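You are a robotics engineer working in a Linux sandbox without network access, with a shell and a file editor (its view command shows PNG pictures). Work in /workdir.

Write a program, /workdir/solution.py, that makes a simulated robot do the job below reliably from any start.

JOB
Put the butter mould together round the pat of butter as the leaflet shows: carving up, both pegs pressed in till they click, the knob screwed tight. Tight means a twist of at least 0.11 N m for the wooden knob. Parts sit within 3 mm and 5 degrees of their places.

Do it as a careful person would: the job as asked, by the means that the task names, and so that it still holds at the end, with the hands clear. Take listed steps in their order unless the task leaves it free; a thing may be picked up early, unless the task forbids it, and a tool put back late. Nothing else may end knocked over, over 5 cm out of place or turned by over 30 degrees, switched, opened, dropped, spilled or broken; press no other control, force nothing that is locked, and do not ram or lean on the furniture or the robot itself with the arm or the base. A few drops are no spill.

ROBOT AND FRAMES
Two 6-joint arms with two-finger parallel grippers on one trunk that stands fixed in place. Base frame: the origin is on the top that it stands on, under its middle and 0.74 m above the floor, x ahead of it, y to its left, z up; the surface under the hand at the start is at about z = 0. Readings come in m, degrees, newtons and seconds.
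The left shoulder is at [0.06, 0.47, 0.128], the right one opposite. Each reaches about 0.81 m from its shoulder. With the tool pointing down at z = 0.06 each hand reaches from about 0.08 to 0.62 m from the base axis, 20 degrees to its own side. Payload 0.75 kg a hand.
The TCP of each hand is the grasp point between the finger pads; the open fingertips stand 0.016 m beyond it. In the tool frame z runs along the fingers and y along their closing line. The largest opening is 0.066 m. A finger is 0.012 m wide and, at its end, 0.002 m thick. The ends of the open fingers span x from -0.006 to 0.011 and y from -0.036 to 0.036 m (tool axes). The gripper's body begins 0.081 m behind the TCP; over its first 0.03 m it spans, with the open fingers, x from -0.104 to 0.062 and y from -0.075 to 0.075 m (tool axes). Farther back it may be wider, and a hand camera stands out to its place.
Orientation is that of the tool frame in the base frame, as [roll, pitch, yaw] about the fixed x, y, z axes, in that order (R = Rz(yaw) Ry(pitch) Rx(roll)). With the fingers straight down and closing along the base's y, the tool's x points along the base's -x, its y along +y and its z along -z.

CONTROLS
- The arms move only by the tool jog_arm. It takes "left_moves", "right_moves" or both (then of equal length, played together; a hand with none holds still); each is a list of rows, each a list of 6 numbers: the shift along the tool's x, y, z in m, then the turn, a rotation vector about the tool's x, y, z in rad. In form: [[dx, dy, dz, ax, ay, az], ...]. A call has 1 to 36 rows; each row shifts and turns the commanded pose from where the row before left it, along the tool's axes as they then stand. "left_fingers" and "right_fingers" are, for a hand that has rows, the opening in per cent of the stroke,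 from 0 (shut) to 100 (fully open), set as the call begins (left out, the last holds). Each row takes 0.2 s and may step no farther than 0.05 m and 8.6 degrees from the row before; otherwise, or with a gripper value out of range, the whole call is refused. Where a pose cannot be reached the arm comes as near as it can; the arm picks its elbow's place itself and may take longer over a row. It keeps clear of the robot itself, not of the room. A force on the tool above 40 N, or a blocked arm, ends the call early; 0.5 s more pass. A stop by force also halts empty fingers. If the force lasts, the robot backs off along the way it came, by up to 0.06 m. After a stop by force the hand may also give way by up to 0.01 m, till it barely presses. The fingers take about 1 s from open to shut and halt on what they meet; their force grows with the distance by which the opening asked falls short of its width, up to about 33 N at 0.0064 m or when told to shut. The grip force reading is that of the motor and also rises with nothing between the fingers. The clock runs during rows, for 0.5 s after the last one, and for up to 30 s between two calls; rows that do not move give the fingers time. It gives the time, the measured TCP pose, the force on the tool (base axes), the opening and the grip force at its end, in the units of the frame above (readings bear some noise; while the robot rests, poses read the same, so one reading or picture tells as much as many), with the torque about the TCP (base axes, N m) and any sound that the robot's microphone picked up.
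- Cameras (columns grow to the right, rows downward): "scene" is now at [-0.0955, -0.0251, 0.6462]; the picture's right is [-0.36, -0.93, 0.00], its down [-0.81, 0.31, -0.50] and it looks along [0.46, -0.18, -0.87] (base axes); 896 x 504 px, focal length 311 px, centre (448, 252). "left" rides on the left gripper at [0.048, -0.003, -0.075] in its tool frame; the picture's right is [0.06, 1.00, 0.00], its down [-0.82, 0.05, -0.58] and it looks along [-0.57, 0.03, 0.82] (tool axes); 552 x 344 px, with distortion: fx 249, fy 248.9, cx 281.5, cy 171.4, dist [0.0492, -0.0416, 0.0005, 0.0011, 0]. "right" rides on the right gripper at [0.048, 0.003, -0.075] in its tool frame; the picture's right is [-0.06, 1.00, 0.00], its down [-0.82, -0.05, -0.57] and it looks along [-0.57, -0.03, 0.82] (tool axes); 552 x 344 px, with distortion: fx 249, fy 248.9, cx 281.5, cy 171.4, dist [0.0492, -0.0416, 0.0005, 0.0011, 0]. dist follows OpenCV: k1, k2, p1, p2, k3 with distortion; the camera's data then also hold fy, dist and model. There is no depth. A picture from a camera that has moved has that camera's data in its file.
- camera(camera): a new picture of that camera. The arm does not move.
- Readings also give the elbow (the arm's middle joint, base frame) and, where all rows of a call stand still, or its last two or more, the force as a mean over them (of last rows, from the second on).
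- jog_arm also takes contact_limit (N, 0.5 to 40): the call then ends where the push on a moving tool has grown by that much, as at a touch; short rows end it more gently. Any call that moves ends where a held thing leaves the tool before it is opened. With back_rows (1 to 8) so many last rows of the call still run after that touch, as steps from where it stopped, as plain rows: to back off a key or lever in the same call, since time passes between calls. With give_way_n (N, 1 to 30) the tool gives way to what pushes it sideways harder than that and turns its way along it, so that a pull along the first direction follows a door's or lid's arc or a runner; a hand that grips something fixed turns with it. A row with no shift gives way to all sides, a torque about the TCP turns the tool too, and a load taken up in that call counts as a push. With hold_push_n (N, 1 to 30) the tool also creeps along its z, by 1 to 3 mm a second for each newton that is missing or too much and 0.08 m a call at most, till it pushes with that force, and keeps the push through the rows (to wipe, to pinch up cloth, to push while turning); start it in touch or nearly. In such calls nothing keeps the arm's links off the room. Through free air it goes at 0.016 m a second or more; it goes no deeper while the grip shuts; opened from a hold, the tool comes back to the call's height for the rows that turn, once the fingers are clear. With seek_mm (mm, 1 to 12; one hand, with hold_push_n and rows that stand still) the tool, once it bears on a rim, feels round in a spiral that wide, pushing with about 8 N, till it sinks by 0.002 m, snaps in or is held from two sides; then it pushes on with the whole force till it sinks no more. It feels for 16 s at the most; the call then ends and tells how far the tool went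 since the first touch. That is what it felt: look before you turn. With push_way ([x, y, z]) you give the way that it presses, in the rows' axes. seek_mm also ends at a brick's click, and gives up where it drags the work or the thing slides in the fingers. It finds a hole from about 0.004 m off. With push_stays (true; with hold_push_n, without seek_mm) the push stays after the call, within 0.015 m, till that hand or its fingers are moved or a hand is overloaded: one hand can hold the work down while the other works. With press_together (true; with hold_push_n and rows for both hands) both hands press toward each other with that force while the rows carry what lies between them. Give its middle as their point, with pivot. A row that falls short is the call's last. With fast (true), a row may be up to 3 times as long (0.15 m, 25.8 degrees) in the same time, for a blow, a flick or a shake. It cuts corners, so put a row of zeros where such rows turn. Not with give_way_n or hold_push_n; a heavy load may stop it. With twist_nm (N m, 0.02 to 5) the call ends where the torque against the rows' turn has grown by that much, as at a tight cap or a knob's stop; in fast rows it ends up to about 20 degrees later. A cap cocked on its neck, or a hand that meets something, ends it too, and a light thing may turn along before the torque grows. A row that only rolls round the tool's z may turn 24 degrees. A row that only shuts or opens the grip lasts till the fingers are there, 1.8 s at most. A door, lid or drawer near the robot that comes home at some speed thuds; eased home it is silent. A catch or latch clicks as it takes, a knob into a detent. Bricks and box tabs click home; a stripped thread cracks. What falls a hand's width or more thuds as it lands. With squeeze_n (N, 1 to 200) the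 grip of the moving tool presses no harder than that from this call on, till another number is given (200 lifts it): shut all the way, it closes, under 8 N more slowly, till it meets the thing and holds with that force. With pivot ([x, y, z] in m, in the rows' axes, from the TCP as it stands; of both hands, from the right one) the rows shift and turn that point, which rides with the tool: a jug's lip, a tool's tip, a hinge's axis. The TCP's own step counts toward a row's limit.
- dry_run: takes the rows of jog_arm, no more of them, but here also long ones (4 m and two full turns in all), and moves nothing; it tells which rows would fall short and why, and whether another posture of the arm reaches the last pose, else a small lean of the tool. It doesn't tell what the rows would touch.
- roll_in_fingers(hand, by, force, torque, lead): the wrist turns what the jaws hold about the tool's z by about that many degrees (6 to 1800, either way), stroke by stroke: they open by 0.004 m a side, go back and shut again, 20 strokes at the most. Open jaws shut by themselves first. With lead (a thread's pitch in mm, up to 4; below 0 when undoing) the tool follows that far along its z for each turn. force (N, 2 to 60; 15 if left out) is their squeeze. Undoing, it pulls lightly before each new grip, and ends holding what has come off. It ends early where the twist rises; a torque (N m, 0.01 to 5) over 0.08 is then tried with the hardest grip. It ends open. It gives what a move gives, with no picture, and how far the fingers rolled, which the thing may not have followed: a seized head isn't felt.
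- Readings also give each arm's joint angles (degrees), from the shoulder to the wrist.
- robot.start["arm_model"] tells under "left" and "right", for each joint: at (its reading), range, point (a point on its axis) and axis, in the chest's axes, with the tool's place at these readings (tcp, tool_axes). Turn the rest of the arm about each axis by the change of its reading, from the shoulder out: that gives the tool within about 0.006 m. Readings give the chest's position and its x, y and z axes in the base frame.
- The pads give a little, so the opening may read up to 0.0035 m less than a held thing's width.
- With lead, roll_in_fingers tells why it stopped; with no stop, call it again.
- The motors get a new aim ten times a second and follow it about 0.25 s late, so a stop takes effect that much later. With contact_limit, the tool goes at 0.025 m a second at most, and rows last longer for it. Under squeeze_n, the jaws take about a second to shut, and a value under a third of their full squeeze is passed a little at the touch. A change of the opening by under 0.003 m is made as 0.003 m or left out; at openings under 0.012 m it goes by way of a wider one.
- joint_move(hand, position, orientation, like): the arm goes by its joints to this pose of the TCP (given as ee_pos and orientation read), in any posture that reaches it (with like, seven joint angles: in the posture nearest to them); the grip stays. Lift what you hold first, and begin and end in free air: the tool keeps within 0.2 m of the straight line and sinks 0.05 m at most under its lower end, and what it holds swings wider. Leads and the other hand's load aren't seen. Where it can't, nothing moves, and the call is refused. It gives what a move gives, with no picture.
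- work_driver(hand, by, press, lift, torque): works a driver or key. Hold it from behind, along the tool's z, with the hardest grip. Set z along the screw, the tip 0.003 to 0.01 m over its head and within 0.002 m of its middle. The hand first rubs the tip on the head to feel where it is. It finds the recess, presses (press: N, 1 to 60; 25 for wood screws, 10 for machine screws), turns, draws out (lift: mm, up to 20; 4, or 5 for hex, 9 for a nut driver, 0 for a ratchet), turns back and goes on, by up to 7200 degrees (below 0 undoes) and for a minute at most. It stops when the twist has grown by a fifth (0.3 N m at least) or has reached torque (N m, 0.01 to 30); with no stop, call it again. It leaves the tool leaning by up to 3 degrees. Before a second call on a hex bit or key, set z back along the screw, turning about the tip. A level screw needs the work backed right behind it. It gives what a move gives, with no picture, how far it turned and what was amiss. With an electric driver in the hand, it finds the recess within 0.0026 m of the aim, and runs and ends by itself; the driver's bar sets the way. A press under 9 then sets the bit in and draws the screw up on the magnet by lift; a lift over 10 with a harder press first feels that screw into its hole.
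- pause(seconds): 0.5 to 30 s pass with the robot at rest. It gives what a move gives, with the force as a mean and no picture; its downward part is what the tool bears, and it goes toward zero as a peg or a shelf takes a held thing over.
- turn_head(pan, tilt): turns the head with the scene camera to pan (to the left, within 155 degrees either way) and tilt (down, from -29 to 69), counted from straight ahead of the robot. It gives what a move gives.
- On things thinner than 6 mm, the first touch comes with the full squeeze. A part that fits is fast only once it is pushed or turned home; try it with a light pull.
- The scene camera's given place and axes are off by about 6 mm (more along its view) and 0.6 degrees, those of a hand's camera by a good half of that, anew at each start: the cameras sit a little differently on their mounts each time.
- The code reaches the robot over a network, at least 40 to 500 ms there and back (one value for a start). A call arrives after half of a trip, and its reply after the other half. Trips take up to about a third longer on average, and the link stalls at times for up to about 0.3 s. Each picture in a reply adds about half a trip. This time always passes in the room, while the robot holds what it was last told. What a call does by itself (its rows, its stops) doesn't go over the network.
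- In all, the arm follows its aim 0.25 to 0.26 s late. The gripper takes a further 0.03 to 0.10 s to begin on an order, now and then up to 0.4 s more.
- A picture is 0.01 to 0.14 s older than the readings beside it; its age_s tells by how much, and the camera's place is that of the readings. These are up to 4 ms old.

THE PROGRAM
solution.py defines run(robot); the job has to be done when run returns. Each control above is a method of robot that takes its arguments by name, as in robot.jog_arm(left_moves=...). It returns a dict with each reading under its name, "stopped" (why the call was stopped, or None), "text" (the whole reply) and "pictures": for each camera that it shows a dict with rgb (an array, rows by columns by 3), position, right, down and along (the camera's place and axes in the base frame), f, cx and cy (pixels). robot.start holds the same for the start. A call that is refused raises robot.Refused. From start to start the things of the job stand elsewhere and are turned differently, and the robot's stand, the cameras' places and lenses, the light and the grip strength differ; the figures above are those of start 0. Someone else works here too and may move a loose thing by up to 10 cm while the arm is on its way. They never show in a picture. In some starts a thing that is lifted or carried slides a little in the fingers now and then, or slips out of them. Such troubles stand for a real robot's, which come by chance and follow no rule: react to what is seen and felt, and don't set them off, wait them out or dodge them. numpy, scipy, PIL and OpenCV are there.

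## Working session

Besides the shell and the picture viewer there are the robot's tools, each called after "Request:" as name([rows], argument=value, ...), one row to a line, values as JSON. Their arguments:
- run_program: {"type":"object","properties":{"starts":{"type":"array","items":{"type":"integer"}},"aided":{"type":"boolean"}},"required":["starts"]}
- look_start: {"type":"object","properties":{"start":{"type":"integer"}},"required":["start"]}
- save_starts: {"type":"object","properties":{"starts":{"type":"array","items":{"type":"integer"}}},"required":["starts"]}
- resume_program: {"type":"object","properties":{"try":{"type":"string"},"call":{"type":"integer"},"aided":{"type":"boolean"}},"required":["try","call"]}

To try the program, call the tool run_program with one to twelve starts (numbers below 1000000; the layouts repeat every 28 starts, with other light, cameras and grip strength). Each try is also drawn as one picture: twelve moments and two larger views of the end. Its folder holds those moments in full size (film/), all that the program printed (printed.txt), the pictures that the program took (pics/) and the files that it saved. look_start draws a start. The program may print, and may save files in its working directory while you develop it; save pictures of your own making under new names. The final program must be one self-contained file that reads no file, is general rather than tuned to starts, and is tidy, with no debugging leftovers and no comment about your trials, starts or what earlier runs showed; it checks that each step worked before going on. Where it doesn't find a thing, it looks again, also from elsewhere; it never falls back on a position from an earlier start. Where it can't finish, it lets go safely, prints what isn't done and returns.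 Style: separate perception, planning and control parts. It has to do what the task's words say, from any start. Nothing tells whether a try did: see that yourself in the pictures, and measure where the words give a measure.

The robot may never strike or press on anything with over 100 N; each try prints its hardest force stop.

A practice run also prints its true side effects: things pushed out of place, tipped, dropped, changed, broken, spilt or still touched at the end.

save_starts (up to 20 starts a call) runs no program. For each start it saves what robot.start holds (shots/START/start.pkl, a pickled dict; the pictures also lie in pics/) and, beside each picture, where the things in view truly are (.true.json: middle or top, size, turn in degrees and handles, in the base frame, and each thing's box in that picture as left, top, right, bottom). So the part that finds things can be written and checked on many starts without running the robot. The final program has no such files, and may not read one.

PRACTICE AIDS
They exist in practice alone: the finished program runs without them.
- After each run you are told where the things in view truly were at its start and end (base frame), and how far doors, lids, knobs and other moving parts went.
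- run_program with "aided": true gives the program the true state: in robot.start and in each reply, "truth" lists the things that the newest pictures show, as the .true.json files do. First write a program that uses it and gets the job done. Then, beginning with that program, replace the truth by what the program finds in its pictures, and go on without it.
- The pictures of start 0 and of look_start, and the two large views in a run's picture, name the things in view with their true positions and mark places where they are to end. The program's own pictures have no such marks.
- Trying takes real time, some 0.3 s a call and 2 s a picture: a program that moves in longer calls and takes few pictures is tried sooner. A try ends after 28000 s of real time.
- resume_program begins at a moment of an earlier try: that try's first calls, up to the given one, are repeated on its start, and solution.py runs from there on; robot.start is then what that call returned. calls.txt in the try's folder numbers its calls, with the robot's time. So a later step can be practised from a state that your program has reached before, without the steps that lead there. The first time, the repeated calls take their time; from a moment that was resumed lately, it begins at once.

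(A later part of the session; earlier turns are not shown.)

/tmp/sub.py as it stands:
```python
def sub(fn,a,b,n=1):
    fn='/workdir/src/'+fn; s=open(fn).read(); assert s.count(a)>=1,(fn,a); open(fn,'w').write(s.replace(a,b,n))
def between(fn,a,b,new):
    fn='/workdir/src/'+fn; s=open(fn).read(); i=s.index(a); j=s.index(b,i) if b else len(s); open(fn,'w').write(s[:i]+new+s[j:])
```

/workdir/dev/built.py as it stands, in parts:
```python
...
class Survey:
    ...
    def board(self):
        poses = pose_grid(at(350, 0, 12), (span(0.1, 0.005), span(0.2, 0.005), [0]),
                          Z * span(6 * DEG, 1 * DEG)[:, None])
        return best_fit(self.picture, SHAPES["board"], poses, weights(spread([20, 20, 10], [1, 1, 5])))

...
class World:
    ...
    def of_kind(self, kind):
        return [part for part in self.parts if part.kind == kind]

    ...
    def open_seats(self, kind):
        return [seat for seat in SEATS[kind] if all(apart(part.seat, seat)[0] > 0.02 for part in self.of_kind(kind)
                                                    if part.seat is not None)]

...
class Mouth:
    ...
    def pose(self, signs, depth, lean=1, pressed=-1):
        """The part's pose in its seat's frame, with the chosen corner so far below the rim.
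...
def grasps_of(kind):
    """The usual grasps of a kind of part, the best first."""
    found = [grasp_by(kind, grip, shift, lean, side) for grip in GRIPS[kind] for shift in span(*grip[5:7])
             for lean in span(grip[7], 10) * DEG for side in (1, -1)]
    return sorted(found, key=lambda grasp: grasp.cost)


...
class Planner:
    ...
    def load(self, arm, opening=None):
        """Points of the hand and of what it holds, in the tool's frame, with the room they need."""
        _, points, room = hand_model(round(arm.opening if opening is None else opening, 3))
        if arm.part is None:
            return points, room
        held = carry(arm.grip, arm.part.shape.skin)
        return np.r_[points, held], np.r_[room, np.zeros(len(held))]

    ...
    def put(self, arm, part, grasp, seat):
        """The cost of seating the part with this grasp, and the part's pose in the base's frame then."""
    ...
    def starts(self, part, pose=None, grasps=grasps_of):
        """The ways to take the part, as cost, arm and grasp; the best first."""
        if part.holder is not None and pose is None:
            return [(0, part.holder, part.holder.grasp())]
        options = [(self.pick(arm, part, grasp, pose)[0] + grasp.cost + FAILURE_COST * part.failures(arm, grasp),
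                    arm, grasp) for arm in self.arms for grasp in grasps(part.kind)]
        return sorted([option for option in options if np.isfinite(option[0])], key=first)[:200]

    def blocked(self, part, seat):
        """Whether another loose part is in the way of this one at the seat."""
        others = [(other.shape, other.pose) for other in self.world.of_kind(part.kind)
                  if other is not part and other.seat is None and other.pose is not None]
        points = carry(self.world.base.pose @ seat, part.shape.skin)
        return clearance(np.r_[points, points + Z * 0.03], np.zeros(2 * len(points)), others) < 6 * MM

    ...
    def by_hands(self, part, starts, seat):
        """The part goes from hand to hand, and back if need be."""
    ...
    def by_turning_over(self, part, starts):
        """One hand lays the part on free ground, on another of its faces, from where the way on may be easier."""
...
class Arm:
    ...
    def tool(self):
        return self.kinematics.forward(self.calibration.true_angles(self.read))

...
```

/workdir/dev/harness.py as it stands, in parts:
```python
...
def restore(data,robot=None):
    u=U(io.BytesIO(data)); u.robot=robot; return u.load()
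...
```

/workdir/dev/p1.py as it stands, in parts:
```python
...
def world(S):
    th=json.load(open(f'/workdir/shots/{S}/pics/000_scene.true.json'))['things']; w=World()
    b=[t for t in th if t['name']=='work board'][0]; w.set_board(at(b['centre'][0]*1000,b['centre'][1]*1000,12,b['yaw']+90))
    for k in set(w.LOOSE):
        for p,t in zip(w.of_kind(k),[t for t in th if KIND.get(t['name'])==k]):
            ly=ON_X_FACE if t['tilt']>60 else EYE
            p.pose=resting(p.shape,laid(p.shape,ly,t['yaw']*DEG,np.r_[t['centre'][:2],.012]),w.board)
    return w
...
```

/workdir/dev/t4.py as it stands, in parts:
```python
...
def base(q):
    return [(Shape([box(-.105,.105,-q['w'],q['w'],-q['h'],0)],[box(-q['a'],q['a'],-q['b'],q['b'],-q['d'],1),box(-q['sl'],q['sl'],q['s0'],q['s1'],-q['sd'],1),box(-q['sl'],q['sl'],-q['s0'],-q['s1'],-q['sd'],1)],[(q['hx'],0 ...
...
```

```bash
cd /workdir; sed -n 1000,1064p runs/054_start112/dbg.txt | cut -c1-160; cat dev/show.py; sed -n 770,815p runs/054_start112/calls.txt | cut -c1-140 | head -5
```

```text
770 polished 0.00/0 0.12/88 0.06/78 0.00/0 0.00/0 [367.04 -94.61  40.36] [-0.02  1.   -0.01]
770 fuse [] [0. 0. 0. 0. 0. 0.]
770 fuse [] [0. 0. 0. 0. 0. 0.]
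770 polished 0.00/0 0.24/87 0.19/68 0.00/0 0.00/0 [369.1    6.23  42.53] [-0.07 -0.99  0.08]
770 merits [0.77 0.45 0.47 0.78 0.78 0.45 0.46 0.78 0.21 0.13 0.08 0.19] [ 0.21  0.05  0.04  0.21  0.2   0.02  0.05  0.21  0.02 -0.01 -0.01  0.02]
770 FOUND peg 0.78 [364.77   2.52  44.81] [ 0.9  -0.29  0.31]
770 ROUTE peg 17.86 right 0.10 left -0.98 False
772 anchored [-0.33  0.92 -0.01 -0.12 -0.04 -0.07]
773 spot peg 0.87 144 [-1.8  -0.05  1.96  0.31  0.3   0.21]
775 anchored [ 0.39  0.02  0.3  -0.14  0.14  0.09]
776 spot peg 0.79 119 [ 0.6  -0.61  0.6   0.29  0.29  0.15]
777 settle [ 1.88 -0.26  0.14 -0.   -0.23 -0.17]
778 settle [-1.4   0.6  -2.59 -0.15 -0.11  0.09]
779 settle [-0.38 -0.71 -0.84 -0.02  0.31 -0.11]
780 spot peg 0.69 123 [ 0.54 -0.36 -1.3   0.02  0.02  0.02]
781 settle [-0.5  -0.66  1.07  0.18  0.06 -0.12]
782 shut 6.6 miss [-0.73  1.15 -0.25 -0.37 -0.05  0.58]
784 held 0.81 84 [ 1.28  0.68  0.15  0.58 -0.9  -0.04]
786 anchored [-1.32  0.77  3.03  0.62 -0.19  0.37]
787 held 0.93 84 [-0.97  0.11  1.6  -0.02 -0.37  0.25]
789 anchored [-0.58 -0.65  0.75 -0.07  0.21 -0.14]
790 spot peg 0.74 130 [ 3.37 -3.06 -2.06  0.72 -0.03 -0.55]
791 settle [-0.95 -1.4   0.92 -0.11  0.05 -0.29]
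792 settle [ 1.52 -0.07 -0.25  0.08 -0.07  0.33]
793 settle [-1.74  0.43  0.81 -0.25 -0.29 -0.36]
794 spot peg 0.72 131 [-0.45  1.95  1.5  -0.02 -0.    0.09]
795 settle [ 0.21  0.63 -1.07  0.17 -0.06  0.04]
796 shut 16.4 miss [ 1.03 -0.63  0.34 -0.12 -0.13  0.  ]
801 anchored [-1.1  -1.01  0.09 -0.    0.19 -0.13]
802 held 0.85 117 [ 0.8  -0.7  -2.11 -0.08  0.05  0.02]
804 anchored [ 0.36 -1.02 -0.01  0.02 -0.06 -0.01]
804 watch 48 1.5
806 anchored [ 0.36 -0.08  1.07  0.02 -0.12  0.18]
808 fits 0.74/396 0.88/118 0.71/784 0.82/128
808 fuse [0.93 0.84 0.99 0.45] [ 0.61 -1.04  0.48 -0.28 -0.42  0.53]
808 base [-0.37  0.67  0.38 -0.02  0.32 -0.13]
808 grip [-0.36  0.21  4.25  0.15  1.25 -0.2 ]
808 stands [ 1.45 -1.2  91.65  0.13  1.08  0.34]
811 fits 0.75/455 0.82/117 0.70/773 0.87/140
811 fuse [0.98 0.92 0.99 0.66] [-0.06 -1.17  0.78 -0.27 -0.35  0.45]
811 base [ 0.58  0.05 -0.34 -0.01 -0.1   0.05]
811 grip [-0.02 -0.04 -0.26 -0.11  1.35  0.41]
811 stands [ 0.02 -0.77 92.33  0.03  0.96 -0.6 ]
812 settle [ 0.37  0.79 -7.21  0.99  0.43  0.09]
813 settle [ 0.48  0.59 -7.19  0.78  0.51 -0.05]
813 MISHAP something is in the way of the left arm
817 ROUTE peg 0.15 left -0.98 False
819 anchored [-0.84  0.36  4.46 -0.17  0.01  0.13]
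819 watch 50 1.04
821 anchored [-1.    0.45  1.67  0.2  -0.27  0.33]
823 fits 0.76/411 0.81/121 0.67/592 0.93/109
823 fuse [0.94 0.9  0.97 0.94] [ 0.07 -0.67  0.78 -0.21 -0.53  0.19]
823 base [-0.38  0.02  0.1  -0.05  0.14  0.1 ]
823 grip [-0.43  0.06  0.03  0.26  2.4  -0.18]
823 stands [  0.31  -0.48 101.29  -0.27   2.17   0.15]
826 fits 0.73/390 0.79/124 0.66/588 0.89/118
826 fuse [0.93 0.81 0.97 0.57] [-0.04 -0.54  0.64 -0.07 -0.27  0.33]
826 base [ 0.09 -0.14  0.18 -0.11 -0.11 -0.09]
826 grip [ 0.01 -0.07 -0.32 -0.07  0.92  0.04]
826 stands [ 0.5  -0.78 92.37  0.01  0.54  0.12]
827 settle [-0.3   1.07 -7.5   0.84  0.48  0.04]
828 settle [-0.3   1.76 -7.41  1.05  0.53  0.06]
828 MISHAP something is in the way of the left arm
832 ROUTE peg 0.14 left -0.96 False
834 anchored [-0.14 -0.08  1.13 -0.12 -0.09  0.14]
# usage: show.py RUN call... : overlays of the world model as before that picture
import sys; sys.path.insert(0,'/workdir/dev')
exec(open('/workdir/dev/load.py').read()); import harness,built
ims=[]; sc=float(os.environ.get('SC',1.4))
for n,(p,a,job) in shots(sys.argv[1],list(map(int,sys.argv[2:]))).items():
    items=job.world.things()+[(b.part.shape,b.tool@b.grip) for b in job.arms if b.part]
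    im=overlay(p,[(s,T) for s,T in items if hasattr(s,'outline')],sc,gamma=.8)
    if a: im[cv2.resize(cv2.morphologyEx(p.clear,cv2.MORPH_GRADIENT,np.ones((2,2))),im.shape[1::-1],interpolation=0)>0]=(255,0,255)
    cv2.putText(im,str(n),(5,20),0,.7,(255,0,0),2); ims.append(im)
sheet(ims,cols=min(2,len(ims)))
770 1660.2 s joint_move
771 1695.1 s jog_arm
772 1696.0 s joint_move
773 1696.1 s camera
774 1698.5 s jog_arm
```

```bash
cd /workdir; SC=1.6 python dev/show.py 054_start112 807 808 825 826
```

```text
(no output)
```

View /tmp/a.png

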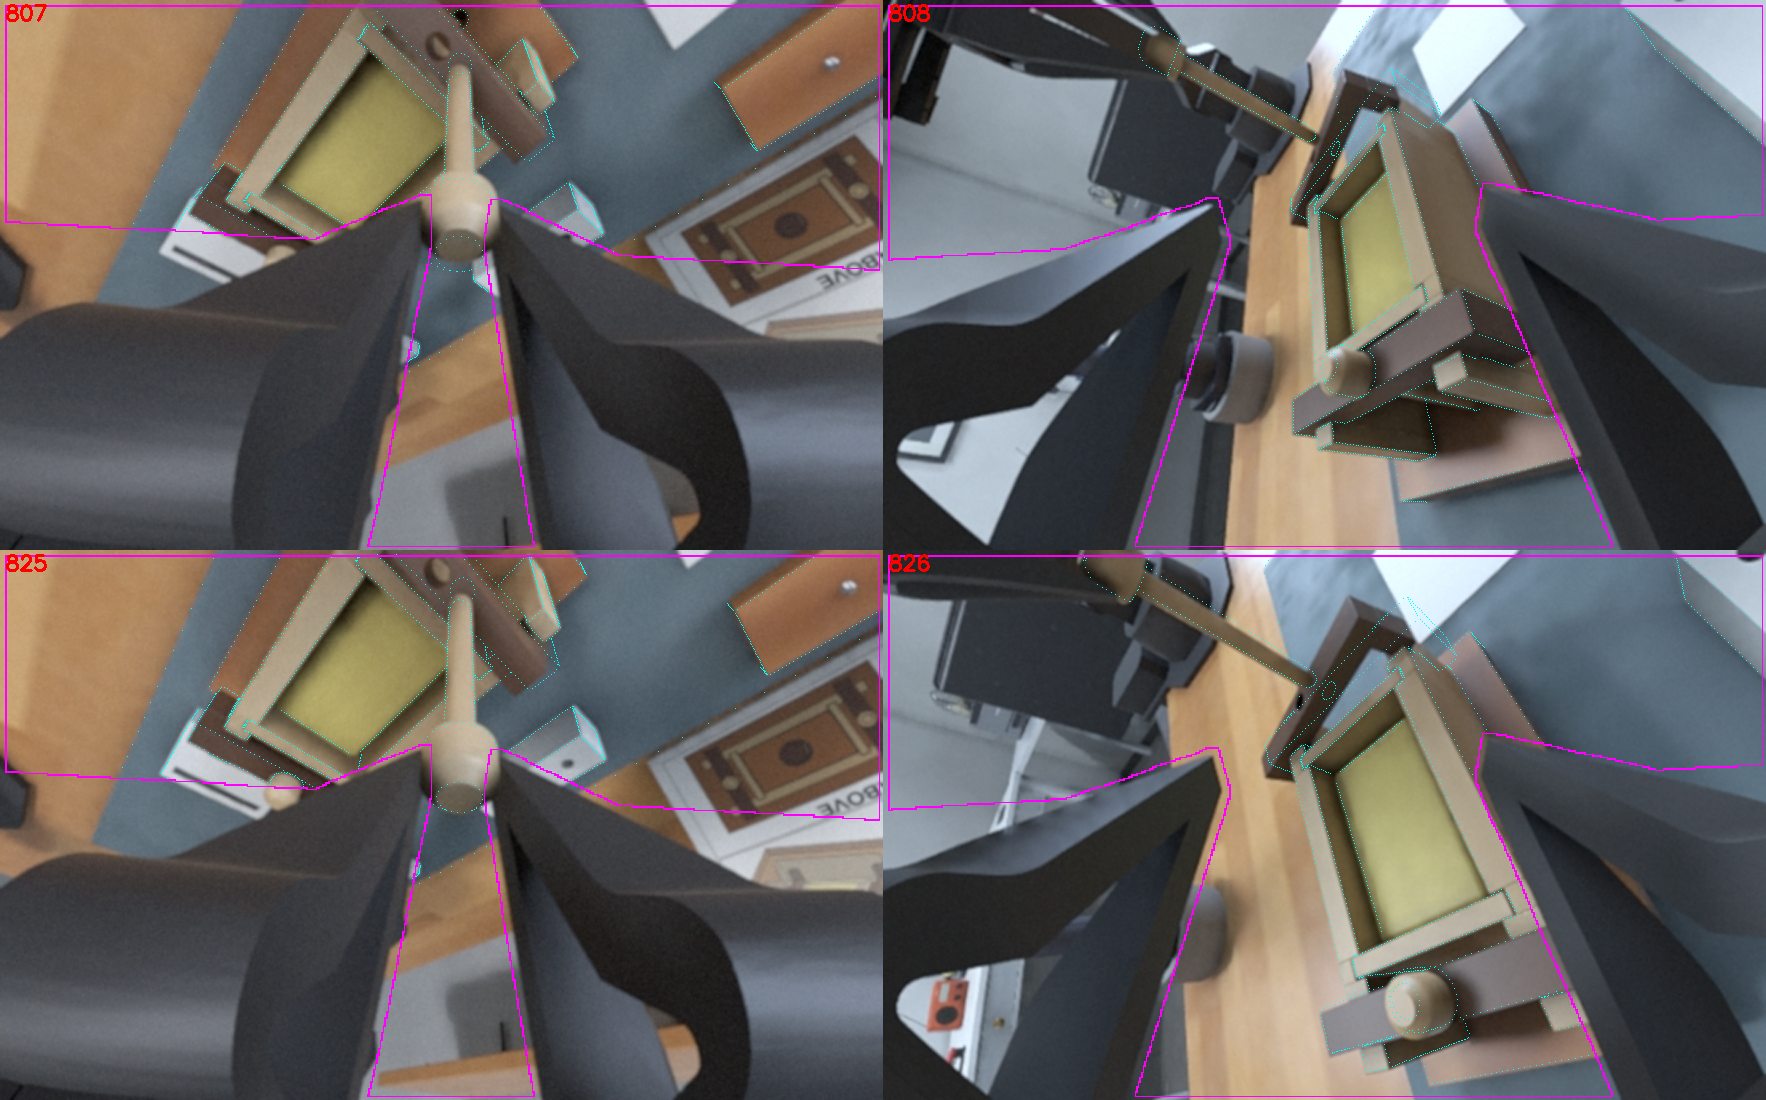

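```bash
cd /workdir; for r in 114 115; do grep -n -E "MISHAP|EVENT|ROUTE|DROPPED|hint|FOUND|merits" runs/054_start$r/dbg.txt | tail -32 | cut -c1-220; echo; done
```

```text
971:843 ROUTE knob 0.14 left -1.00 False
981:857 EVENT jog_arm None thud
982:859 DROPPED knob [404.21 278.84 162.46]
983:859 MISHAP dropped on purpose
985:865 hint knob [395. 410.  40.]
1036:885 merits [0.81 0.41 0.34 0.8  0.81 0.33 0.44 0.81 0.81 0.4  0.32 0.8 ] [0.52 0.24 0.23 0.49 0.51 0.22 0.25 0.5  0.51 0.24 0.24 0.49]
1037:885 FOUND knob 0.81 [401.69 418.61  13.06] [-0.01 -0.   -1.  ]
1038:885 MISHAP the hands cannot bring the knob to its place
1039:889 hint knob [395. 415.  40.]
1090:909 merits [0.79 0.38 0.35 0.8  0.79 0.38 0.36 0.8  0.79 0.37 0.34 0.8 ] [0.52 0.22 0.25 0.48 0.51 0.23 0.22 0.48 0.51 0.22 0.21 0.48]
1091:909 FOUND knob 0.79 [401.69 418.35  12.92] [-0.  0. -1.]
1092:909 MISHAP the hands cannot bring the knob to its place
1093:913 hint knob [395. 415.  40.]
1144:933 merits [0.79 0.41 0.39 0.79 0.79 0.42 0.46 0.79 0.79 0.37 0.35 0.79] [0.52 0.24 0.21 0.49 0.49 0.24 0.26 0.45 0.5  0.24 0.28 0.48]
1145:933 FOUND knob 0.79 [401.91 418.79  12.57] [-0.01  0.   -1.  ]
1146:933 MISHAP the hands cannot bring the knob to its place
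1147:937 hint knob [395. 415.  40.]
1198:957 merits [0.79 0.38 0.36 0.79 0.79 0.36 0.33 0.79 0.79 0.38 0.36 0.79] [0.52 0.24 0.24 0.5  0.52 0.25 0.25 0.49 0.51 0.24 0.21 0.5 ]
1199:957 FOUND knob 0.79 [401.72 418.56  12.93] [-0. -0. -1.]
1200:957 MISHAP the hands cannot bring the knob to its place
1201:961 hint knob [395. 415.  40.]
1252:981 merits [0.79 0.39 0.34 0.79 0.79 0.37 0.34 0.79 0.79 0.37 0.31 0.79] [0.52 0.24 0.23 0.5  0.52 0.26 0.22 0.49 0.52 0.25 0.24 0.49]
1253:981 FOUND knob 0.79 [401.58 418.39  13.  ] [-0.01  0.   -1.  ]
1254:981 MISHAP the hands cannot bring the knob to its place
1255:985 hint knob [395. 410.  40.]
1306:1005 merits [0.8  0.43 0.34 0.8  0.81 0.37 0.48 0.8  0.81 0.35 0.38 0.8 ] [0.52 0.24 0.22 0.48 0.5  0.23 0.26 0.48 0.51 0.22 0.24 0.47]
1307:1005 FOUND knob 0.8 [401.81 418.88  12.61] [-0.01 -0.   -1.  ]
1308:1005 MISHAP the hands cannot bring the knob to its place
1309:1009 hint knob [395. 415.  40.]
1360:1029 merits [0.79 0.4  0.37 0.8  0.8  0.36 0.36 0.79 0.8  0.4  0.38 0.79] [0.52 0.25 0.25 0.49 0.52 0.25 0.23 0.5  0.51 0.25 0.24 0.48]
1361:1029 FOUND knob 0.79 [401.56 418.59  13.09] [-0.01 -0.   -1.  ]
1362:1029 MISHAP the hands cannot bring the knob to its place

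232:184 ROUTE side 0.76 right -1.00 False
281:225 ROUTE side 2.15 right -0.94 False
294:244 DROPPED side [ 472.51 -170.92  153.58]
295:244 MISHAP dropped on purpose
301:250 hint side [ 540. -165.   40.]
353:269 merits [0.66 0.56 0.47 0.79 0.55 0.66 0.8  0.46 0.39 0.79 0.66 0.45] [0.43 0.4  0.36 0.41 0.37 0.42 0.38 0.36 0.36 0.37 0.38 0.38]
354:269 FOUND side 0.79 [ 509.13 -215.14   91.44] [-0.12 -0.39  0.92]
355:269 MISHAP the hands cannot bring the side to its place
360:273 hint side [ 515. -200.   40.]
412:292 merits [0.79 0.47 0.57 0.65 0.57 0.65 0.78 0.48 0.57 0.66 0.78 0.39] [0.52 0.44 0.5  0.5  0.5  0.49 0.52 0.44 0.49 0.49 0.52 0.44]
413:292 FOUND side 0.78 [ 509.53 -215.01   91.13] [-0.12 -0.39  0.91]
414:292 MISHAP the hands cannot bring the side to its place
419:296 hint side [ 515. -200.   40.]
471:315 merits [0.8  0.47 0.55 0.65 0.55 0.65 0.8  0.37 0.55 0.65 0.8  0.37] [0.52 0.42 0.49 0.47 0.5  0.48 0.51 0.45 0.49 0.49 0.46 0.41]
472:315 FOUND side 0.8 [ 509.6  -215.12   91.26] [-0.12 -0.39  0.91]
473:315 MISHAP the hands cannot bring the side to its place
478:319 hint side [ 515. -200.   40.]
530:338 merits [0.79 0.46 0.57 0.65 0.58 0.65 0.79 0.39 0.79 0.48 0.57 0.65] [0.53 0.44 0.5  0.49 0.51 0.48 0.51 0.45 0.51 0.44 0.49 0.49]
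531:338 FOUND side 0.79 [ 509.5  -215.05   91.33] [-0.12 -0.39  0.91]
532:338 MISHAP the hands cannot bring the side to its place
537:342 hint side [ 515. -200.   40.]
589:361 merits [0.8  0.47 0.56 0.67 0.56 0.66 0.8  0.4  0.57 0.66 0.8  0.46] [0.53 0.44 0.51 0.48 0.5  0.49 0.5  0.44 0.49 0.48 0.5  0.44]
590:361 FOUND side 0.8 [ 509.49 -215.03   91.27] [-0.12 -0.39  0.91]
591:361 MISHAP the hands cannot bring the side to its place
596:365 hint side [ 515. -200.   40.]
648:384 merits [0.81 0.4  0.57 0.66 0.57 0.66 0.81 0.4  0.56 0.66 0.8  0.37] [0.51 0.45 0.49 0.48 0.5  0.48 0.51 0.46 0.44 0.44 0.45 0.4 ]
649:384 FOUND side 0.81 [ 509.5  -215.14   91.35] [-0.12 -0.39  0.91]
650:384 MISHAP the hands cannot bring the side to its place
655:388 hint side [ 515. -200.   40.]
707:407 merits [0.8  0.48 0.57 0.67 0.57 0.67 0.8  0.4  0.57 0.66 0.8  0.48] [0.53 0.44 0.5  0.49 0.51 0.49 0.52 0.47 0.49 0.49 0.48 0.44]
708:407 FOUND side 0.8 [ 509.5  -215.06   91.23] [-0.12 -0.39  0.91]
709:407 MISHAP the hands cannot bring the side to its place
```

```bash
cd /workdir; cat > /tmp/t2.py <<'E'
exec(open('/workdir/dev/load.py').read()); import harness,built
from built import *
n,snap=pickle.load(open('runs/054_start114/ck_last.pkl','rb')); job=harness.restore(snap)
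pl=job.planner; part=job.world.of_kind('knob')[0]; part.pose=part.last; part.doubts=0
print(part.pose.round(3),part.propped,job.world.board.round(3))
for gs in (grasps_of,odd_grasps_of):
    st=pl.starts(part,grasps=gs); print(len(st),[(round(c,1),a.name,round(g.tool[2,2],2)) for c,a,g in st[:60]])
t=time.time(); r=pl.by_turning_over(part,st); print(r.cost,time.time()-t)
n,snap=pickle.load(open('runs/054_start115/ck_last.pkl','rb')); job=harness.restore(snap)
pl=job.planner
for part in job.world.of_kind('side'): print(part.pose,part.last,part.seat)
part=[p for p in job.world.of_kind('side') if p.seat is None and p.doubts][0]; part.pose=part.last; part.doubts=0
for gs in (grasps_of,odd_grasps_of):
    st=pl.starts(part,grasps=gs); print(len(st),[(round(c,1),a.name,round(g.tool[2,2],2)) for c,a,g in st[:60]])
E
python /tmp/t2.py; ls runs/054_start115/pics | tail -12
```

```text
[[ 0.97 -0.26 -0.01  0.4 ]
 [-0.26 -0.97  0.    0.42]
 [-0.01 -0.   -1.    0.01]
 [ 0.    0.    0.    1.  ]] True [[ 1.    0.    0.    0.32]
 [-0.    1.    0.    0.03]
 [ 0.    0.    1.    0.01]
 [ 0.    0.    0.    1.  ]]
0 []
200 [(np.float64(2.1), 'left', np.float64(1.0)), (np.float64(2.4), 'left', np.float64(1.0)), (np.float64(2.5), 'left', np.float64(1.0)), (np.float64(2.5), 'left', np.float64(1.0)), (np.float64(2.6), 'left', np.float64(0.98)), (np.float64(2.8), 'left', np.float64(0.99)), (np.float64(2.8), 'left', np.float64(1.0)), (np.float64(2.9), 'left', np.float64(0.95)), (np.float64(3.0), 'left', np.float64(0.92)), (np.float64(3.1), 'left', np.float64(0.9)), (np.float64(3.2), 'left', np.float64(0.96)), (np.float64(3.2), 'left', np.float64(0.98)), (np.float64(3.3), 'left', np.float64(0.91)), (np.float64(3.3), 'left', np.float64(0.99)), (np.float64(3.3), 'left', np.float64(1.0)), (np.float64(3.3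), 'left', np.float64(0.93)), (np.float64(3.4), 'left', np.float64(1.0)), (np.float64(3.4), 'left', np.float64(0.98)), (np.float64(3.4), 'left', np.float64(0.96)), (np.float64(3.4), 'left', np.float64(0.89)), (np.float64(3.5), 'left', np.float64(0.98)), (np.float64(3.5), 'left', np.float64(0.88)), (np.float64(3.5), 'left', np.float64(0.96)), (np.float64(3.5), 'left', np.float64(0.88)), (np.float64(3.6), 'left', np.float64(0.92)), (np.float64(3.6), 'left', np.float64(0.94)), (np.float64(3.6), 'left', np.float64(0.97)), (np.float64(3.6), 'left', np.float64(0.97)), (np.float64(3.7), 'left', np.float64(0.99)), (np.float64(3.7), 'left', np.float64(0.9)), (np.float64(3.7), 'left', np.float64(0.98)), (np.float64(3.7), 'left', np.float64(1.0)), (np.float64(3.8), 'left', np.float64(1.0)), (np.float64(3.8), 'left', np.float64(0.99)), (np.float64(3.9), 'left', np.float64(0.85)), (np.float64(3.9), 'left', np.float64(0.99)), (np.float64(3.9), 'left', np.float64(0.91)), (np.float64(3.9), 'left', np.float64(0.95)), (np.float64(3.9), 'left', np.float64(1.0)), (np.float64(4.0), 'left', np.float64(0.99)), (np.float64(4.0), 'left', np.float64(1.0)), (np.float64(4.0), 'left', np.float64(1.0)), (np.float64(4.1), 'left', np.float64(0.74)), (np.float64(4.1), 'left', np.float64(0.99)), (np.float64(4.2), 'left', np.float64(0.81)), (np.float64(4.3), 'left', np.float64(0.93)), (np.float64(4.3), 'left', np.float64(0.98)), (np.float64(4.3), 'left', np.float64(0.93)), (np.float64(4.3), 'left', np.float64(0.98)), (np.float64(4.4), 'left', np.float64(0.94)), (np.float64(4.4), 'left', np.float64(1.0)), (np.float64(4.4), 'left', np.float64(0.96)), (np.float64(4.4), 'left', np.float64(0.84)), (np.float64(4.4), 'left', np.float64(0.96)), (np.float64(4.5), 'left', np.float64(0.88)), (np.float64(4.5), 'left',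 np.float64(0.88)), (np.float64(4.5), 'left', np.float64(0.75)), (np.float64(4.5), 'left', np.float64(0.98)), (np.float64(4.5), 'left', np.float64(1.0)), (np.float64(4.6), 'left', np.float64(1.0))]
inf 18.963332653045654
[[-0.01  1.    0.    0.27]
 [-1.   -0.01  0.01  0.02]
 [ 0.01 -0.    1.    0.09]
 [ 0.    0.    0.    1.  ]] None [[-1.   -0.    0.    0.  ]
 [ 0.   -1.    0.    0.04]
 [ 0.    0.    1.    0.06]
 [ 0.    0.    0.    1.  ]]
[[-0.05  0.92  0.38  0.51]
 [-0.99 -0.   -0.13 -0.22]
 [-0.12 -0.39  0.91  0.09]
 [ 0.    0.    0.    1.  ]] [[-0.05  0.92  0.38  0.51]
 [-0.99 -0.   -0.13 -0.22]
 [-0.12 -0.39  0.91  0.09]
 [ 0.    0.    0.    1.  ]] None
45 [(np.float64(1.2), 'right', np.float64(-0.94)), (np.float64(1.3), 'right', np.float64(-0.94)), (np.float64(1.5), 'right', np.float64(-0.87)), (np.float64(1.7), 'right', np.float64(-0.87)), (np.float64(1.9), 'right', np.float64(-0.94)), (np.float64(2.0), 'right', np.float64(-0.94)), (np.float64(2.3), 'right', np.float64(-0.94)), (np.float64(2.3), 'right', np.float64(-0.87)), (np.float64(2.3), 'right', np.float64(-0.87)), (np.float64(2.3), 'right', np.float64(-0.94)), (np.float64(2.3), 'right', np.float64(-0.77)), (np.float64(2.4), 'right', np.float64(-0.77)), (np.float64(2.5), 'right', np.float64(-0.87)), (np.float64(2.5), 'right', np.float64(-0.87)), (np.float64(3.1), 'right', np.float64(-0.98)), (np.float64(3.2), 'right', np.float64(-0.77)), (np.float64(3.2), 'right', np.float64(-0.77)), (np.float64(3.2), 'right', np.float64(-0.77)), (np.float64(3.3), 'right', np.float64(-0.77)), (np.float64(3.4), 'right', np.float64(-0.64)), (np.float64(4.1), 'right', np.float64(-0.98)), (np.float64(4.2), 'right', np.float64(-0.64)), (np.float64(4.2), 'right', np.float64(-0.64)), (np.float64(4.3), 'right', np.float64(-0.94)), (np.float64(4.4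), 'right', np.float64(-0.94)), (np.float64(4.5), 'right', np.float64(-0.64)), (np.float64(4.5), 'right', np.float64(-0.98)), (np.float64(4.7), 'right', np.float64(-0.98)), (np.float64(4.8), 'right', np.float64(-0.87)), (np.float64(4.9), 'right', np.float64(-0.87)), (np.float64(4.9), 'right', np.float64(-0.87)), (np.float64(5.0), 'right', np.float64(-0.87)), (np.float64(5.3), 'right', np.float64(-0.98)), (np.float64(5.5), 'right', np.float64(-0.94)), (np.float64(5.6), 'right', np.float64(-0.77)), (np.float64(5.7), 'right', np.float64(-0.77)), (np.float64(5.7), 'right', np.float64(-0.77)), (np.float64(5.9), 'right', np.float64(-0.77)), (np.float64(6.5), 'right', np.float64(-0.94)), (np.float64(6.6), 'right', np.float64(-0.64)), (np.float64(6.7), 'right', np.float64(-0.64)), (np.float64(8.3), 'right', np.float64(-0.98)), (np.float64(13.8), 'right', np.float64(-1.0)), (np.float64(14.0), 'right', np.float64(-0.98)), (np.float64(19.7), 'right', np.float64(-1.0))]
200 [(np.float64(1.2), 'right', np.float64(-0.94)), (np.float64(1.3), 'right', np.float64(-0.94)), (np.float64(1.5), 'right', np.float64(-0.87)), (np.float64(1.7), 'right', np.float64(-0.87)), (np.float64(1.9), 'right', np.float64(-0.94)), (np.float64(2.0), 'right', np.float64(-0.94)), (np.float64(2.2), 'right', np.float64(-0.92)), (np.float64(2.3), 'right', np.float64(-0.94)), (np.float64(2.3), 'right', np.float64(-0.94)), (np.float64(2.3), 'right', np.float64(-0.87)), (np.float64(2.3), 'right', np.float64(-0.87)), (np.float64(2.3), 'right', np.float64(-0.94)), (np.float64(2.3), 'right', np.float64(-0.77)), (np.float64(2.4), 'right', np.float64(-0.88)), (np.float64(2.4), 'right', np.float64(-0.77)), (np.float64(2.5), 'right', np.float64(-0.87)), (np.float64(2.5), 'right', np.float64(-0.87)), (np.float64(2.6), 'right',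 np.float64(-0.94)), (np.float64(2.7), 'right', np.float64(-0.9)), (np.float64(2.7), 'right', np.float64(-0.96)), (np.float64(2.8), 'right', np.float64(-0.94)), (np.float64(2.9), 'right', np.float64(-0.87)), (np.float64(2.9), 'right', np.float64(-0.93)), (np.float64(2.9), 'right', np.float64(-0.95)), (np.float64(3.0), 'right', np.float64(-0.88)), (np.float64(3.0), 'right', np.float64(-0.83)), (np.float64(3.0), 'right', np.float64(-0.94)), (np.float64(3.0), 'right', np.float64(-0.82)), (np.float64(3.0), 'right', np.float64(-0.93)), (np.float64(3.0), 'right', np.float64(-0.93)), (np.float64(3.1), 'right', np.float64(-0.94)), (np.float64(3.1), 'right', np.float64(-0.97)), (np.float64(3.1), 'right', np.float64(-0.98)), (np.float64(3.1), 'right', np.float64(-0.95)), (np.float64(3.2), 'right', np.float64(-0.77)), (np.float64(3.2), 'right', np.float64(-0.77)), (np.float64(3.2), 'right', np.float64(-0.91)), (np.float64(3.2), 'right', np.float64(-0.77)), (np.float64(3.2), 'right', np.float64(-0.95)), (np.float64(3.3), 'right', np.float64(-0.77)), (np.float64(3.3), 'right', np.float64(-0.95)), (np.float64(3.3), 'right', np.float64(-0.97)), (np.float64(3.3), 'right', np.float64(-0.86)), (np.float64(3.3), 'right', np.float64(-0.96)), (np.float64(3.3), 'right', np.float64(-0.9)), (np.float64(3.4), 'right', np.float64(-0.95)), (np.float64(3.4), 'right', np.float64(-0.91)), (np.float64(3.4), 'right', np.float64(-0.83)), (np.float64(3.4), 'right', np.float64(-0.83)), (np.float64(3.4), 'right', np.float64(-0.64)), (np.float64(3.4), 'right', np.float64(-0.78)), (np.float64(3.4), 'right', np.float64(-0.89)), (np.float64(3.5), 'right', np.float64(-0.89)), (np.float64(3.5), 'right', np.float64(-0.94)), (np.float64(3.6), 'right', np.float64(-0.9)), (np.float64(3.6), 'right', np.float64(-0.93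)), (np.float64(3.6), 'right', np.float64(-0.93)), (np.float64(3.7), 'right', np.float64(-0.81)), (np.float64(3.7), 'right', np.float64(-0.75)), (np.float64(3.7), 'right', np.float64(-0.86))]
435_scene.json
435_scene.png
438_left.json
438_left.png
443_right.json
443_right.png
446_right.json
446_right.png
449_right.json
449_right.png
452_right.json
452_right.png
```

```bash
cd /workdir; cat > /tmp/t2.py <<'E'
exec(open('/workdir/dev/load.py').read()); import harness,built
from built import *
n,snap=pickle.load(open('runs/054_start115/ck_last.pkl','rb')); job=harness.restore(snap)
pl=job.planner
part=[p for p in job.world.of_kind('side') if p.seat is None and p.doubts][0]; part.pose=part.last; part.doubts=0
print(job.world.base.pose)
st=pl.starts(part)
seat=job.world.open_seats('side')[0]; print(seat, pl.blocked(part,seat))
print([(round(c,1),round(pl.put(a,part,g,seat)[0],1)) for c,a,g in st])
print([(a.name,round(pl.put(a,part,g,seat)[0],1)) for a in job.arms for g in grasps_of('side')[:12]])
print(pl.by_hands(part,st,seat).cost)
E
python /tmp/t2.py | sed 's/np.float64//g'; sed -n 232,296p runs/054_start115/dbg.txt | grep -E "ROUTE|SEATED|MISHAP|DROP"
```

```text
[[ 0.01 -1.    0.    0.31]
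 [ 1.    0.01  0.01  0.02]
 [-0.01  0.    1.    0.03]
 [ 0.    0.    0.    1.  ]]
[[ 1.    0.    0.    0.  ]
 [ 0.    1.    0.   -0.04]
 [ 0.    0.    1.    0.06]
 [ 0.    0.    0.    1.  ]] False
[((1.2), inf), ((1.3), inf), ((1.5), inf), ((1.7), inf), ((1.9), inf), ((2.0), inf), ((2.3), inf), ((2.3), inf), ((2.3), inf), ((2.3), inf), ((2.3), inf), ((2.4), inf), ((2.5), inf), ((2.5), inf), ((3.1), inf), ((3.2), inf), ((3.2), inf), ((3.2), inf), ((3.3), inf), ((3.4), inf), ((4.1), inf), ((4.2), inf), ((4.2), inf), ((4.3), inf), ((4.4), inf), ((4.5), inf), ((4.5), inf), ((4.7), inf), ((4.8), inf), ((4.9), inf), ((4.9), inf), ((5.0), inf), ((5.3), inf), ((5.5), inf), ((5.6), inf), ((5.7), inf), ((5.7), inf), ((5.9), inf), ((6.5), inf), ((6.6), inf), ((6.7), inf), ((8.3), inf), ((13.8), inf), ((14.0), inf), ((19.7), inf)]
[('left', (5.3)), ('left', inf), ('left', inf), ('left', inf), ('left', (1.4)), ('left', (0.7)), ('left', inf), ('left', inf), ('left', (1.4)), ('left', (0.8)), ('left', inf), ('left', inf), ('right', inf), ('right', inf), ('right', inf), ('right', inf), ('right', inf), ('right', inf), ('right', (0.9)), ('right', (1.6)), ('right', inf), ('right', inf), ('right', (1.0)), ('right', (1.6))]
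inf
184 ROUTE side 0.76 right -1.00 False
219 SEATED side [-0.34  0.8  -0.38 -0.27 -0.16  0.01] [0.34 0.82 0.66]
225 ROUTE side 2.15 right -0.94 False
244 DROPPED side [ 472.51 -170.92  153.58]
244 MISHAP dropped on purpose
```

```bash
cd /workdir; cat dev/sub.py; cat dev/lint.py; cat dev/p1.py; cat dev/exp_drop.py
```

```text
def sub(fn,a,b,n=1):
    fn='/workdir/src/'+fn.replace('.py','')+'.py'; s=open(fn).read(); assert s.count(a)>=1,(fn,a); open(fn,'w').write(s.replace(a,b,n))
def between(fn,a,b,new):
    fn='/workdir/src/'+fn.replace('.py','')+'.py'; s=open(fn).read(); i=s.index(a); j=s.index(b,i) if b else len(s); open(fn,'w').write(s[:i]+new+s[j:])
# crude check of attribute names used on self
import sys,ast,inspect; sys.path.insert(0,'/workdir/dev')
src=open('/workdir/dev/final.py').read(); T=ast.parse(src)
import builtins
stored=set(); attrs={}
for c in [n for n in T.body if isinstance(n,ast.ClassDef)]:
    have={n.name for n in c.body if isinstance(n,ast.FunctionDef)}|{t.id for n in c.body if isinstance(n,ast.Assign) for x in n.targets for t in ast.walk(x) if isinstance(t,ast.Name)}
    have|={n.attr for n in ast.walk(c) if isinstance(n,ast.Attribute) and isinstance(n.ctx,ast.Store) and getattr(n.value,'id','')=='self'}
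    for b in c.bases: have|=attrs.get(b.id,set())
    attrs[c.name]=have
    for n in ast.walk(c):
        if isinstance(n,ast.Attribute) and getattr(n.value,'id','')=='self' and n.attr not in have: print('no attr',c.name,n.attr,n.lineno)
own={'planner':'Planner','observer':'Observer','mover':'Mover','fitter':'Fitter','world':'World','arm':'Arm','giver':'Arm','taker':'Arm','kinematics':'Kinematics','calibration':'Calibration','picture':'Picture','mouth':'Mouth','survey':'Survey','part':'Part','knob':'Part','grasp':'Grasp','route':'Route'}
for n in ast.walk(T):
    if isinstance(n,ast.Attribute):
        k=getattr(n.value,'id',None) or getattr(n.value,'attr',None)
        if k in own and n.attr not in attrs[own[k]]: print('no attr',k,n.attr,n.lineno)
names={n.id for n in ast.walk(T) if isinstance(n,ast.Name) and isinstance(n.ctx,ast.Store)}|{n.name for n in ast.walk(T) if isinstance(n,(ast.FunctionDef,ast.ClassDef,ast.ExceptHandler))}|{a.arg for a in ast.walk(T) if isinstance(a,ast.arg)}|{(a.asname or a.name) for a in ast.walk(T) if isinstance(a,ast.alias)}|set(dir(builtins))
loads={n.id for n in ast.walk(T) if isinstance(n,ast.Name) and isinstance(n.ctx,ast.Load)}
print('undefined',loads-names)
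used=loads|{n.attr for n in ast.walk(T) if isinstance(n,ast.Attribute) and isinstance(n.ctx,ast.Load)}
top={n.name for n in ast.walk(T) if isinstance(n,(ast.FunctionDef,ast.ClassDef))}|{t.id for n in T.body if isinstance(n,ast.Assign) for x in n.targets for t in ast.walk(x) if isinstance(t,ast.Name)}|set().union(*attrs.values())
print('unused',{n for n in top-used if not n.startswith('__')}-{'run'})
print('long',[i+1 for i,l in enumerate(src.split('\n')) if len(l)>120], len(src.split('\n')))
exec(open('/workdir/dev/load.py').read()); import json
class A:
    def __init__(s,n,sg): s.name=n; s.kinematics=Kinematics([.06,.47*sg,.128]); s.calibration=Calibration(n,s.kinematics); s.part=None; s.opening=.066; s.tool=frame(np.diag([-1.,1,-1]),[.3,.47*sg,.27])
def world(S):
    th=json.load(open(f'/workdir/shots/{S}/pics/000_scene.true.json'))['things']; w=World()
    b=[t for t in th if t['name']=='work board'][0]; w.set_board(at(b['centre'][0]*1000,b['centre'][1]*1000,12,b['yaw']+90))
    for k in set(w.LOOSE):
        for p,t in zip(w.of_kind(k),[t for t in th if KIND.get(t['name'])==k]):
            ly=ON_X_FACE if t['tilt']>60 else EYE
            p.pose=resting(p.shape,laid(p.shape,ly,t['yaw']*DEG,np.r_[t['centre'][:2],.012]),w.board)
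    return w
if __name__=='__main__':
  for S in map(int,sys.argv[1:]):
    w=world(S); arms=[A('left',1),A('right',-1)]; pl=Planner(w,arms); out=f'{S}:'; t0=time.time()
    for k in SEATS:
        if any(p.pose is None for p in w.of_kind(k)): out+=f' {k}?'; continue
        out+=f' {k[:2]}'
        while w.open_seats(k):
            parts=[p for p in w.of_kind(k) if p.seat is None]
            try:
                r=pl.route(parts,w.open_seats(k)); p,seat=r.part,r.seat
                out+=f" {r.cost:.0f}"+''.join(a.name[0].upper()+'%d'%np.degrees(np.arccos(min(1,abs(g.tool[2,2])))).round() for a,g in r.holds)
                if r.stop is not None: out+=f'@{r.stop[0,3]:.2f},{r.stop[1,3]:.2f}'; p.pose=r.stop; p.propped=False; continue
            except Trouble: out+=' !!!'; p,seat=parts[0],w.open_seats(k)[0]
            p.pose=w.base.pose@seat; p.seat=seat; p.propped=False
        out+='|'
    print(out,f'{time.time()-t0:.0f}s',flush=True)
from built import *
import built,harness,time,pickle
from harness import save
S=spread(1,1)
RESUME=None
DROP=dict(block=.15,butter=.1,side=.4,end=.4,yoke=.35,peg=.6,plate=.4,knob=.9)
rng=np.random.default_rng()
state={'armed':False,'left':None}
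jog0,fetch0,seek0=Arm.jog,Mover.fetch,Mover.seek
def jog(arm,poses,opening=None,**o):
    if state['armed'] and arm.part and opening is None and not o:
        if state['left'] is None: state['left']=rng.uniform(.02,.17)
        d=np.cumsum([apart(a,b)[0] for a,b in zip([arm.command]+poses,poses)])
        k=int(np.searchsorted(d,state['left'])); state['left']-=d[-1]
        if k<len(poses):
            state['armed']=False
            k=max(k-1,0)
            if k: jog0(arm,poses[:k])
            jog0(arm,poses[k:k+3],min(.066,arm.taken.width+.006),squeeze_n=200); arm.wait(1); jog0(arm,[arm.command],0)
            built.dbg('DROPPED',arm.part.kind,(arm.tool@arm.grip)[:3,3]*1000)
            raise Trouble('dropped on purpose')
    return jog0(arm,poses,opening,**o)
def seek(m,part,survey):
    seek0(m,part,survey)
Arm.jog=jog
def main(job):
    if not hasattr(job,'done'):
        job.persist(job.calibrate); job.done=0; save(job,'cal')
    while job.done<12:
        state.update(armed=rng.random()<DROP[job.STEPS[job.done]],left=None)
        job.persist(job.seat,job.STEPS[job.done]); job.done+=1; save(job,f's{job.done}')
    job.clear_hands(); print('ALL DONE')
```

```bash
cd /workdir; cat runs/04[6-9]*/dbg.txt runs/05*/dbg.txt 2>/dev/null | grep MISHAP | sed 's/^[0-9]* //' | sed -E 's/(block|butter|side|end|yoke|peg|plate|knob) /X /' | sort | uniq -c | sort -rn; grep -l "no free path" runs/*/dbg.txt
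```

```text
     98 MISHAP dropped on purpose
     47 MISHAP the hands cannot bring the X to its place
     26 MISHAP the X is not where it was
     24 MISHAP the X is nowhere to be seen
     12 MISHAP the X cannot be gripped as planned
     11 MISHAP the left arm has no free path
     11 MISHAP the X finds no way in
     11 MISHAP the X does not sit in its place
     10 MISHAP something is in the way of the left arm
      9 MISHAP something is in the way of the right arm
      5 MISHAP the X does not get tight
      4 MISHAP the mould is not to be seen where it should be
      3 MISHAP the right arm was stopped: stopped in row 7 (right hand): the held thing left the tool; the commanded pose is now the measured one
      2 MISHAP the right arm was stopped: stopped in row 6 (right hand): the held thing left the tool; the commanded pose is now the measured one
      2 MISHAP the hands' cameras do not see the base where it was
      2 MISHAP the fingers did not close on the X as they should
      2 MISHAP the X is not to be seen where it should be
      2 MISHAP the X cannot be passed on
      1 MISHAP the right arm was stopped: stopped in row 16 (right hand): the force on the tool passed its limit at 42 N (the readings are from after the stop) (hand on the other arm); the commanded pose is now the measured one
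      1 MISHAP the left arm was stopped: stopped in row 7 (left hand): the held thing left the tool; the commanded pose is now the measured one
      1 MISHAP the left arm was stopped: stopped in row 13 (left hand): the held thing left the tool; the commanded pose is now the measured one
      1 MISHAP the left arm was stopped: stopped in row 11 (left hand): the held thing left the tool; the commanded pose is now the measured one
      1 MISHAP the X is not on its stud
runs/052_start110/dbg.txt
runs/054_start116/dbg.txt
```

```bash
cd /workdir; grep -n -B6 -A3 "no free path" runs/052_start110/dbg.txt | cut -c1-200 | head -50; grep -n -B8 -A3 "hand on the other arm" runs/05*/dbg.txt runs/04[6-9]*/dbg.txt | cut -c1-220; grep -l "does not get tight" runs/04[6-9]*/dbg.txt runs/05*/dbg.txt;  grep -c "finds no way in" runs/04[6-9]*/dbg.txt runs/05*/dbg.txt | grep -v ":0"
```

```text
500-452 base [ 0.92 -0.99  0.84 -0.07 -0.    0.09]
501-452 grip [ 0.16  0.23 -0.85 -2.    1.04  1.12]
502-452 stands [ -7.17 -15.86  10.44  15.67  -4.04  -0.83]
503-453 settle [ 8.63 -9.83  2.7   0.83  0.1   1.15]
504-453 MISHAP something is in the way of the left arm
505-457 ROUTE side 0.65 left -0.98 False
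506:457 MISHAP the left arm has no free path
507-460 ROUTE side 0.65 left -0.98 False
508:460 MISHAP the left arm has no free path
509-Traceback (most recent call last):
510-  File "/workdir/dev/harness.py", line 57, in run
511-    try: exp.main(job)
runs/049_start8/dbg.txt-791-689 stands [-5.07 -2.83 25.59 -3.   -0.89  0.18]
runs/049_start8/dbg.txt-792-690 settle [-1.88  0.78 -2.82  0.03  0.32  0.06]
runs/049_start8/dbg.txt-793-691 settle [-1.9   0.47 -2.75 -0.18  0.23  0.06]
runs/049_start8/dbg.txt-794-692 settle [-1.9   0.37 -2.75 -0.27  0.23  0.17]
runs/049_start8/dbg.txt-795-693 settle [-1.85 -0.3  -7.7  -0.77  0.65  0.05]
runs/049_start8/dbg.txt-796-694 settle [-1.56 -0.6  -7.6  -0.86  0.66  0.05]
runs/049_start8/dbg.txt-797-694 MISHAP something is in the way of the right arm
runs/049_start8/dbg.txt-798-698 ROUTE plate 11.6 right -1.00 True
runs/049_start8/dbg.txt:799:699 EVENT jog_arm stopped in row 16 (right hand): the force on the tool passed its limit at 42 N (the readings are from after the stop) (hand on the other arm); the commanded pose is now the m
runs/049_start8/dbg.txt-800-699 EVENT anchor refused it found no way there; nothing moved
runs/049_start8/dbg.txt:801:699 MISHAP the right arm was stopped: stopped in row 16 (right hand): the force on the tool passed its limit at 42 N (the readings are from after the stop) (hand on the other arm); the command
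runs/049_start8/dbg.txt-802-703 ROUTE plate 11.6 right -1.00 True
runs/049_start8/dbg.txt-803-704 EVENT anchor refused it found no way there; nothing moved
runs/049_start8/dbg.txt-804-704 anchored [0. 0. 0. 0. 0. 0.] [ 17.27 -24.05  -4.69   5.58   6.6  -15.01]
runs/052_start101/dbg.txt
runs/048_start31/dbg.txt:1
runs/049_start9/dbg.txt:1
runs/051_start51/dbg.txt:4
runs/052_start100/dbg.txt:4
runs/052_start110/dbg.txt:1
```

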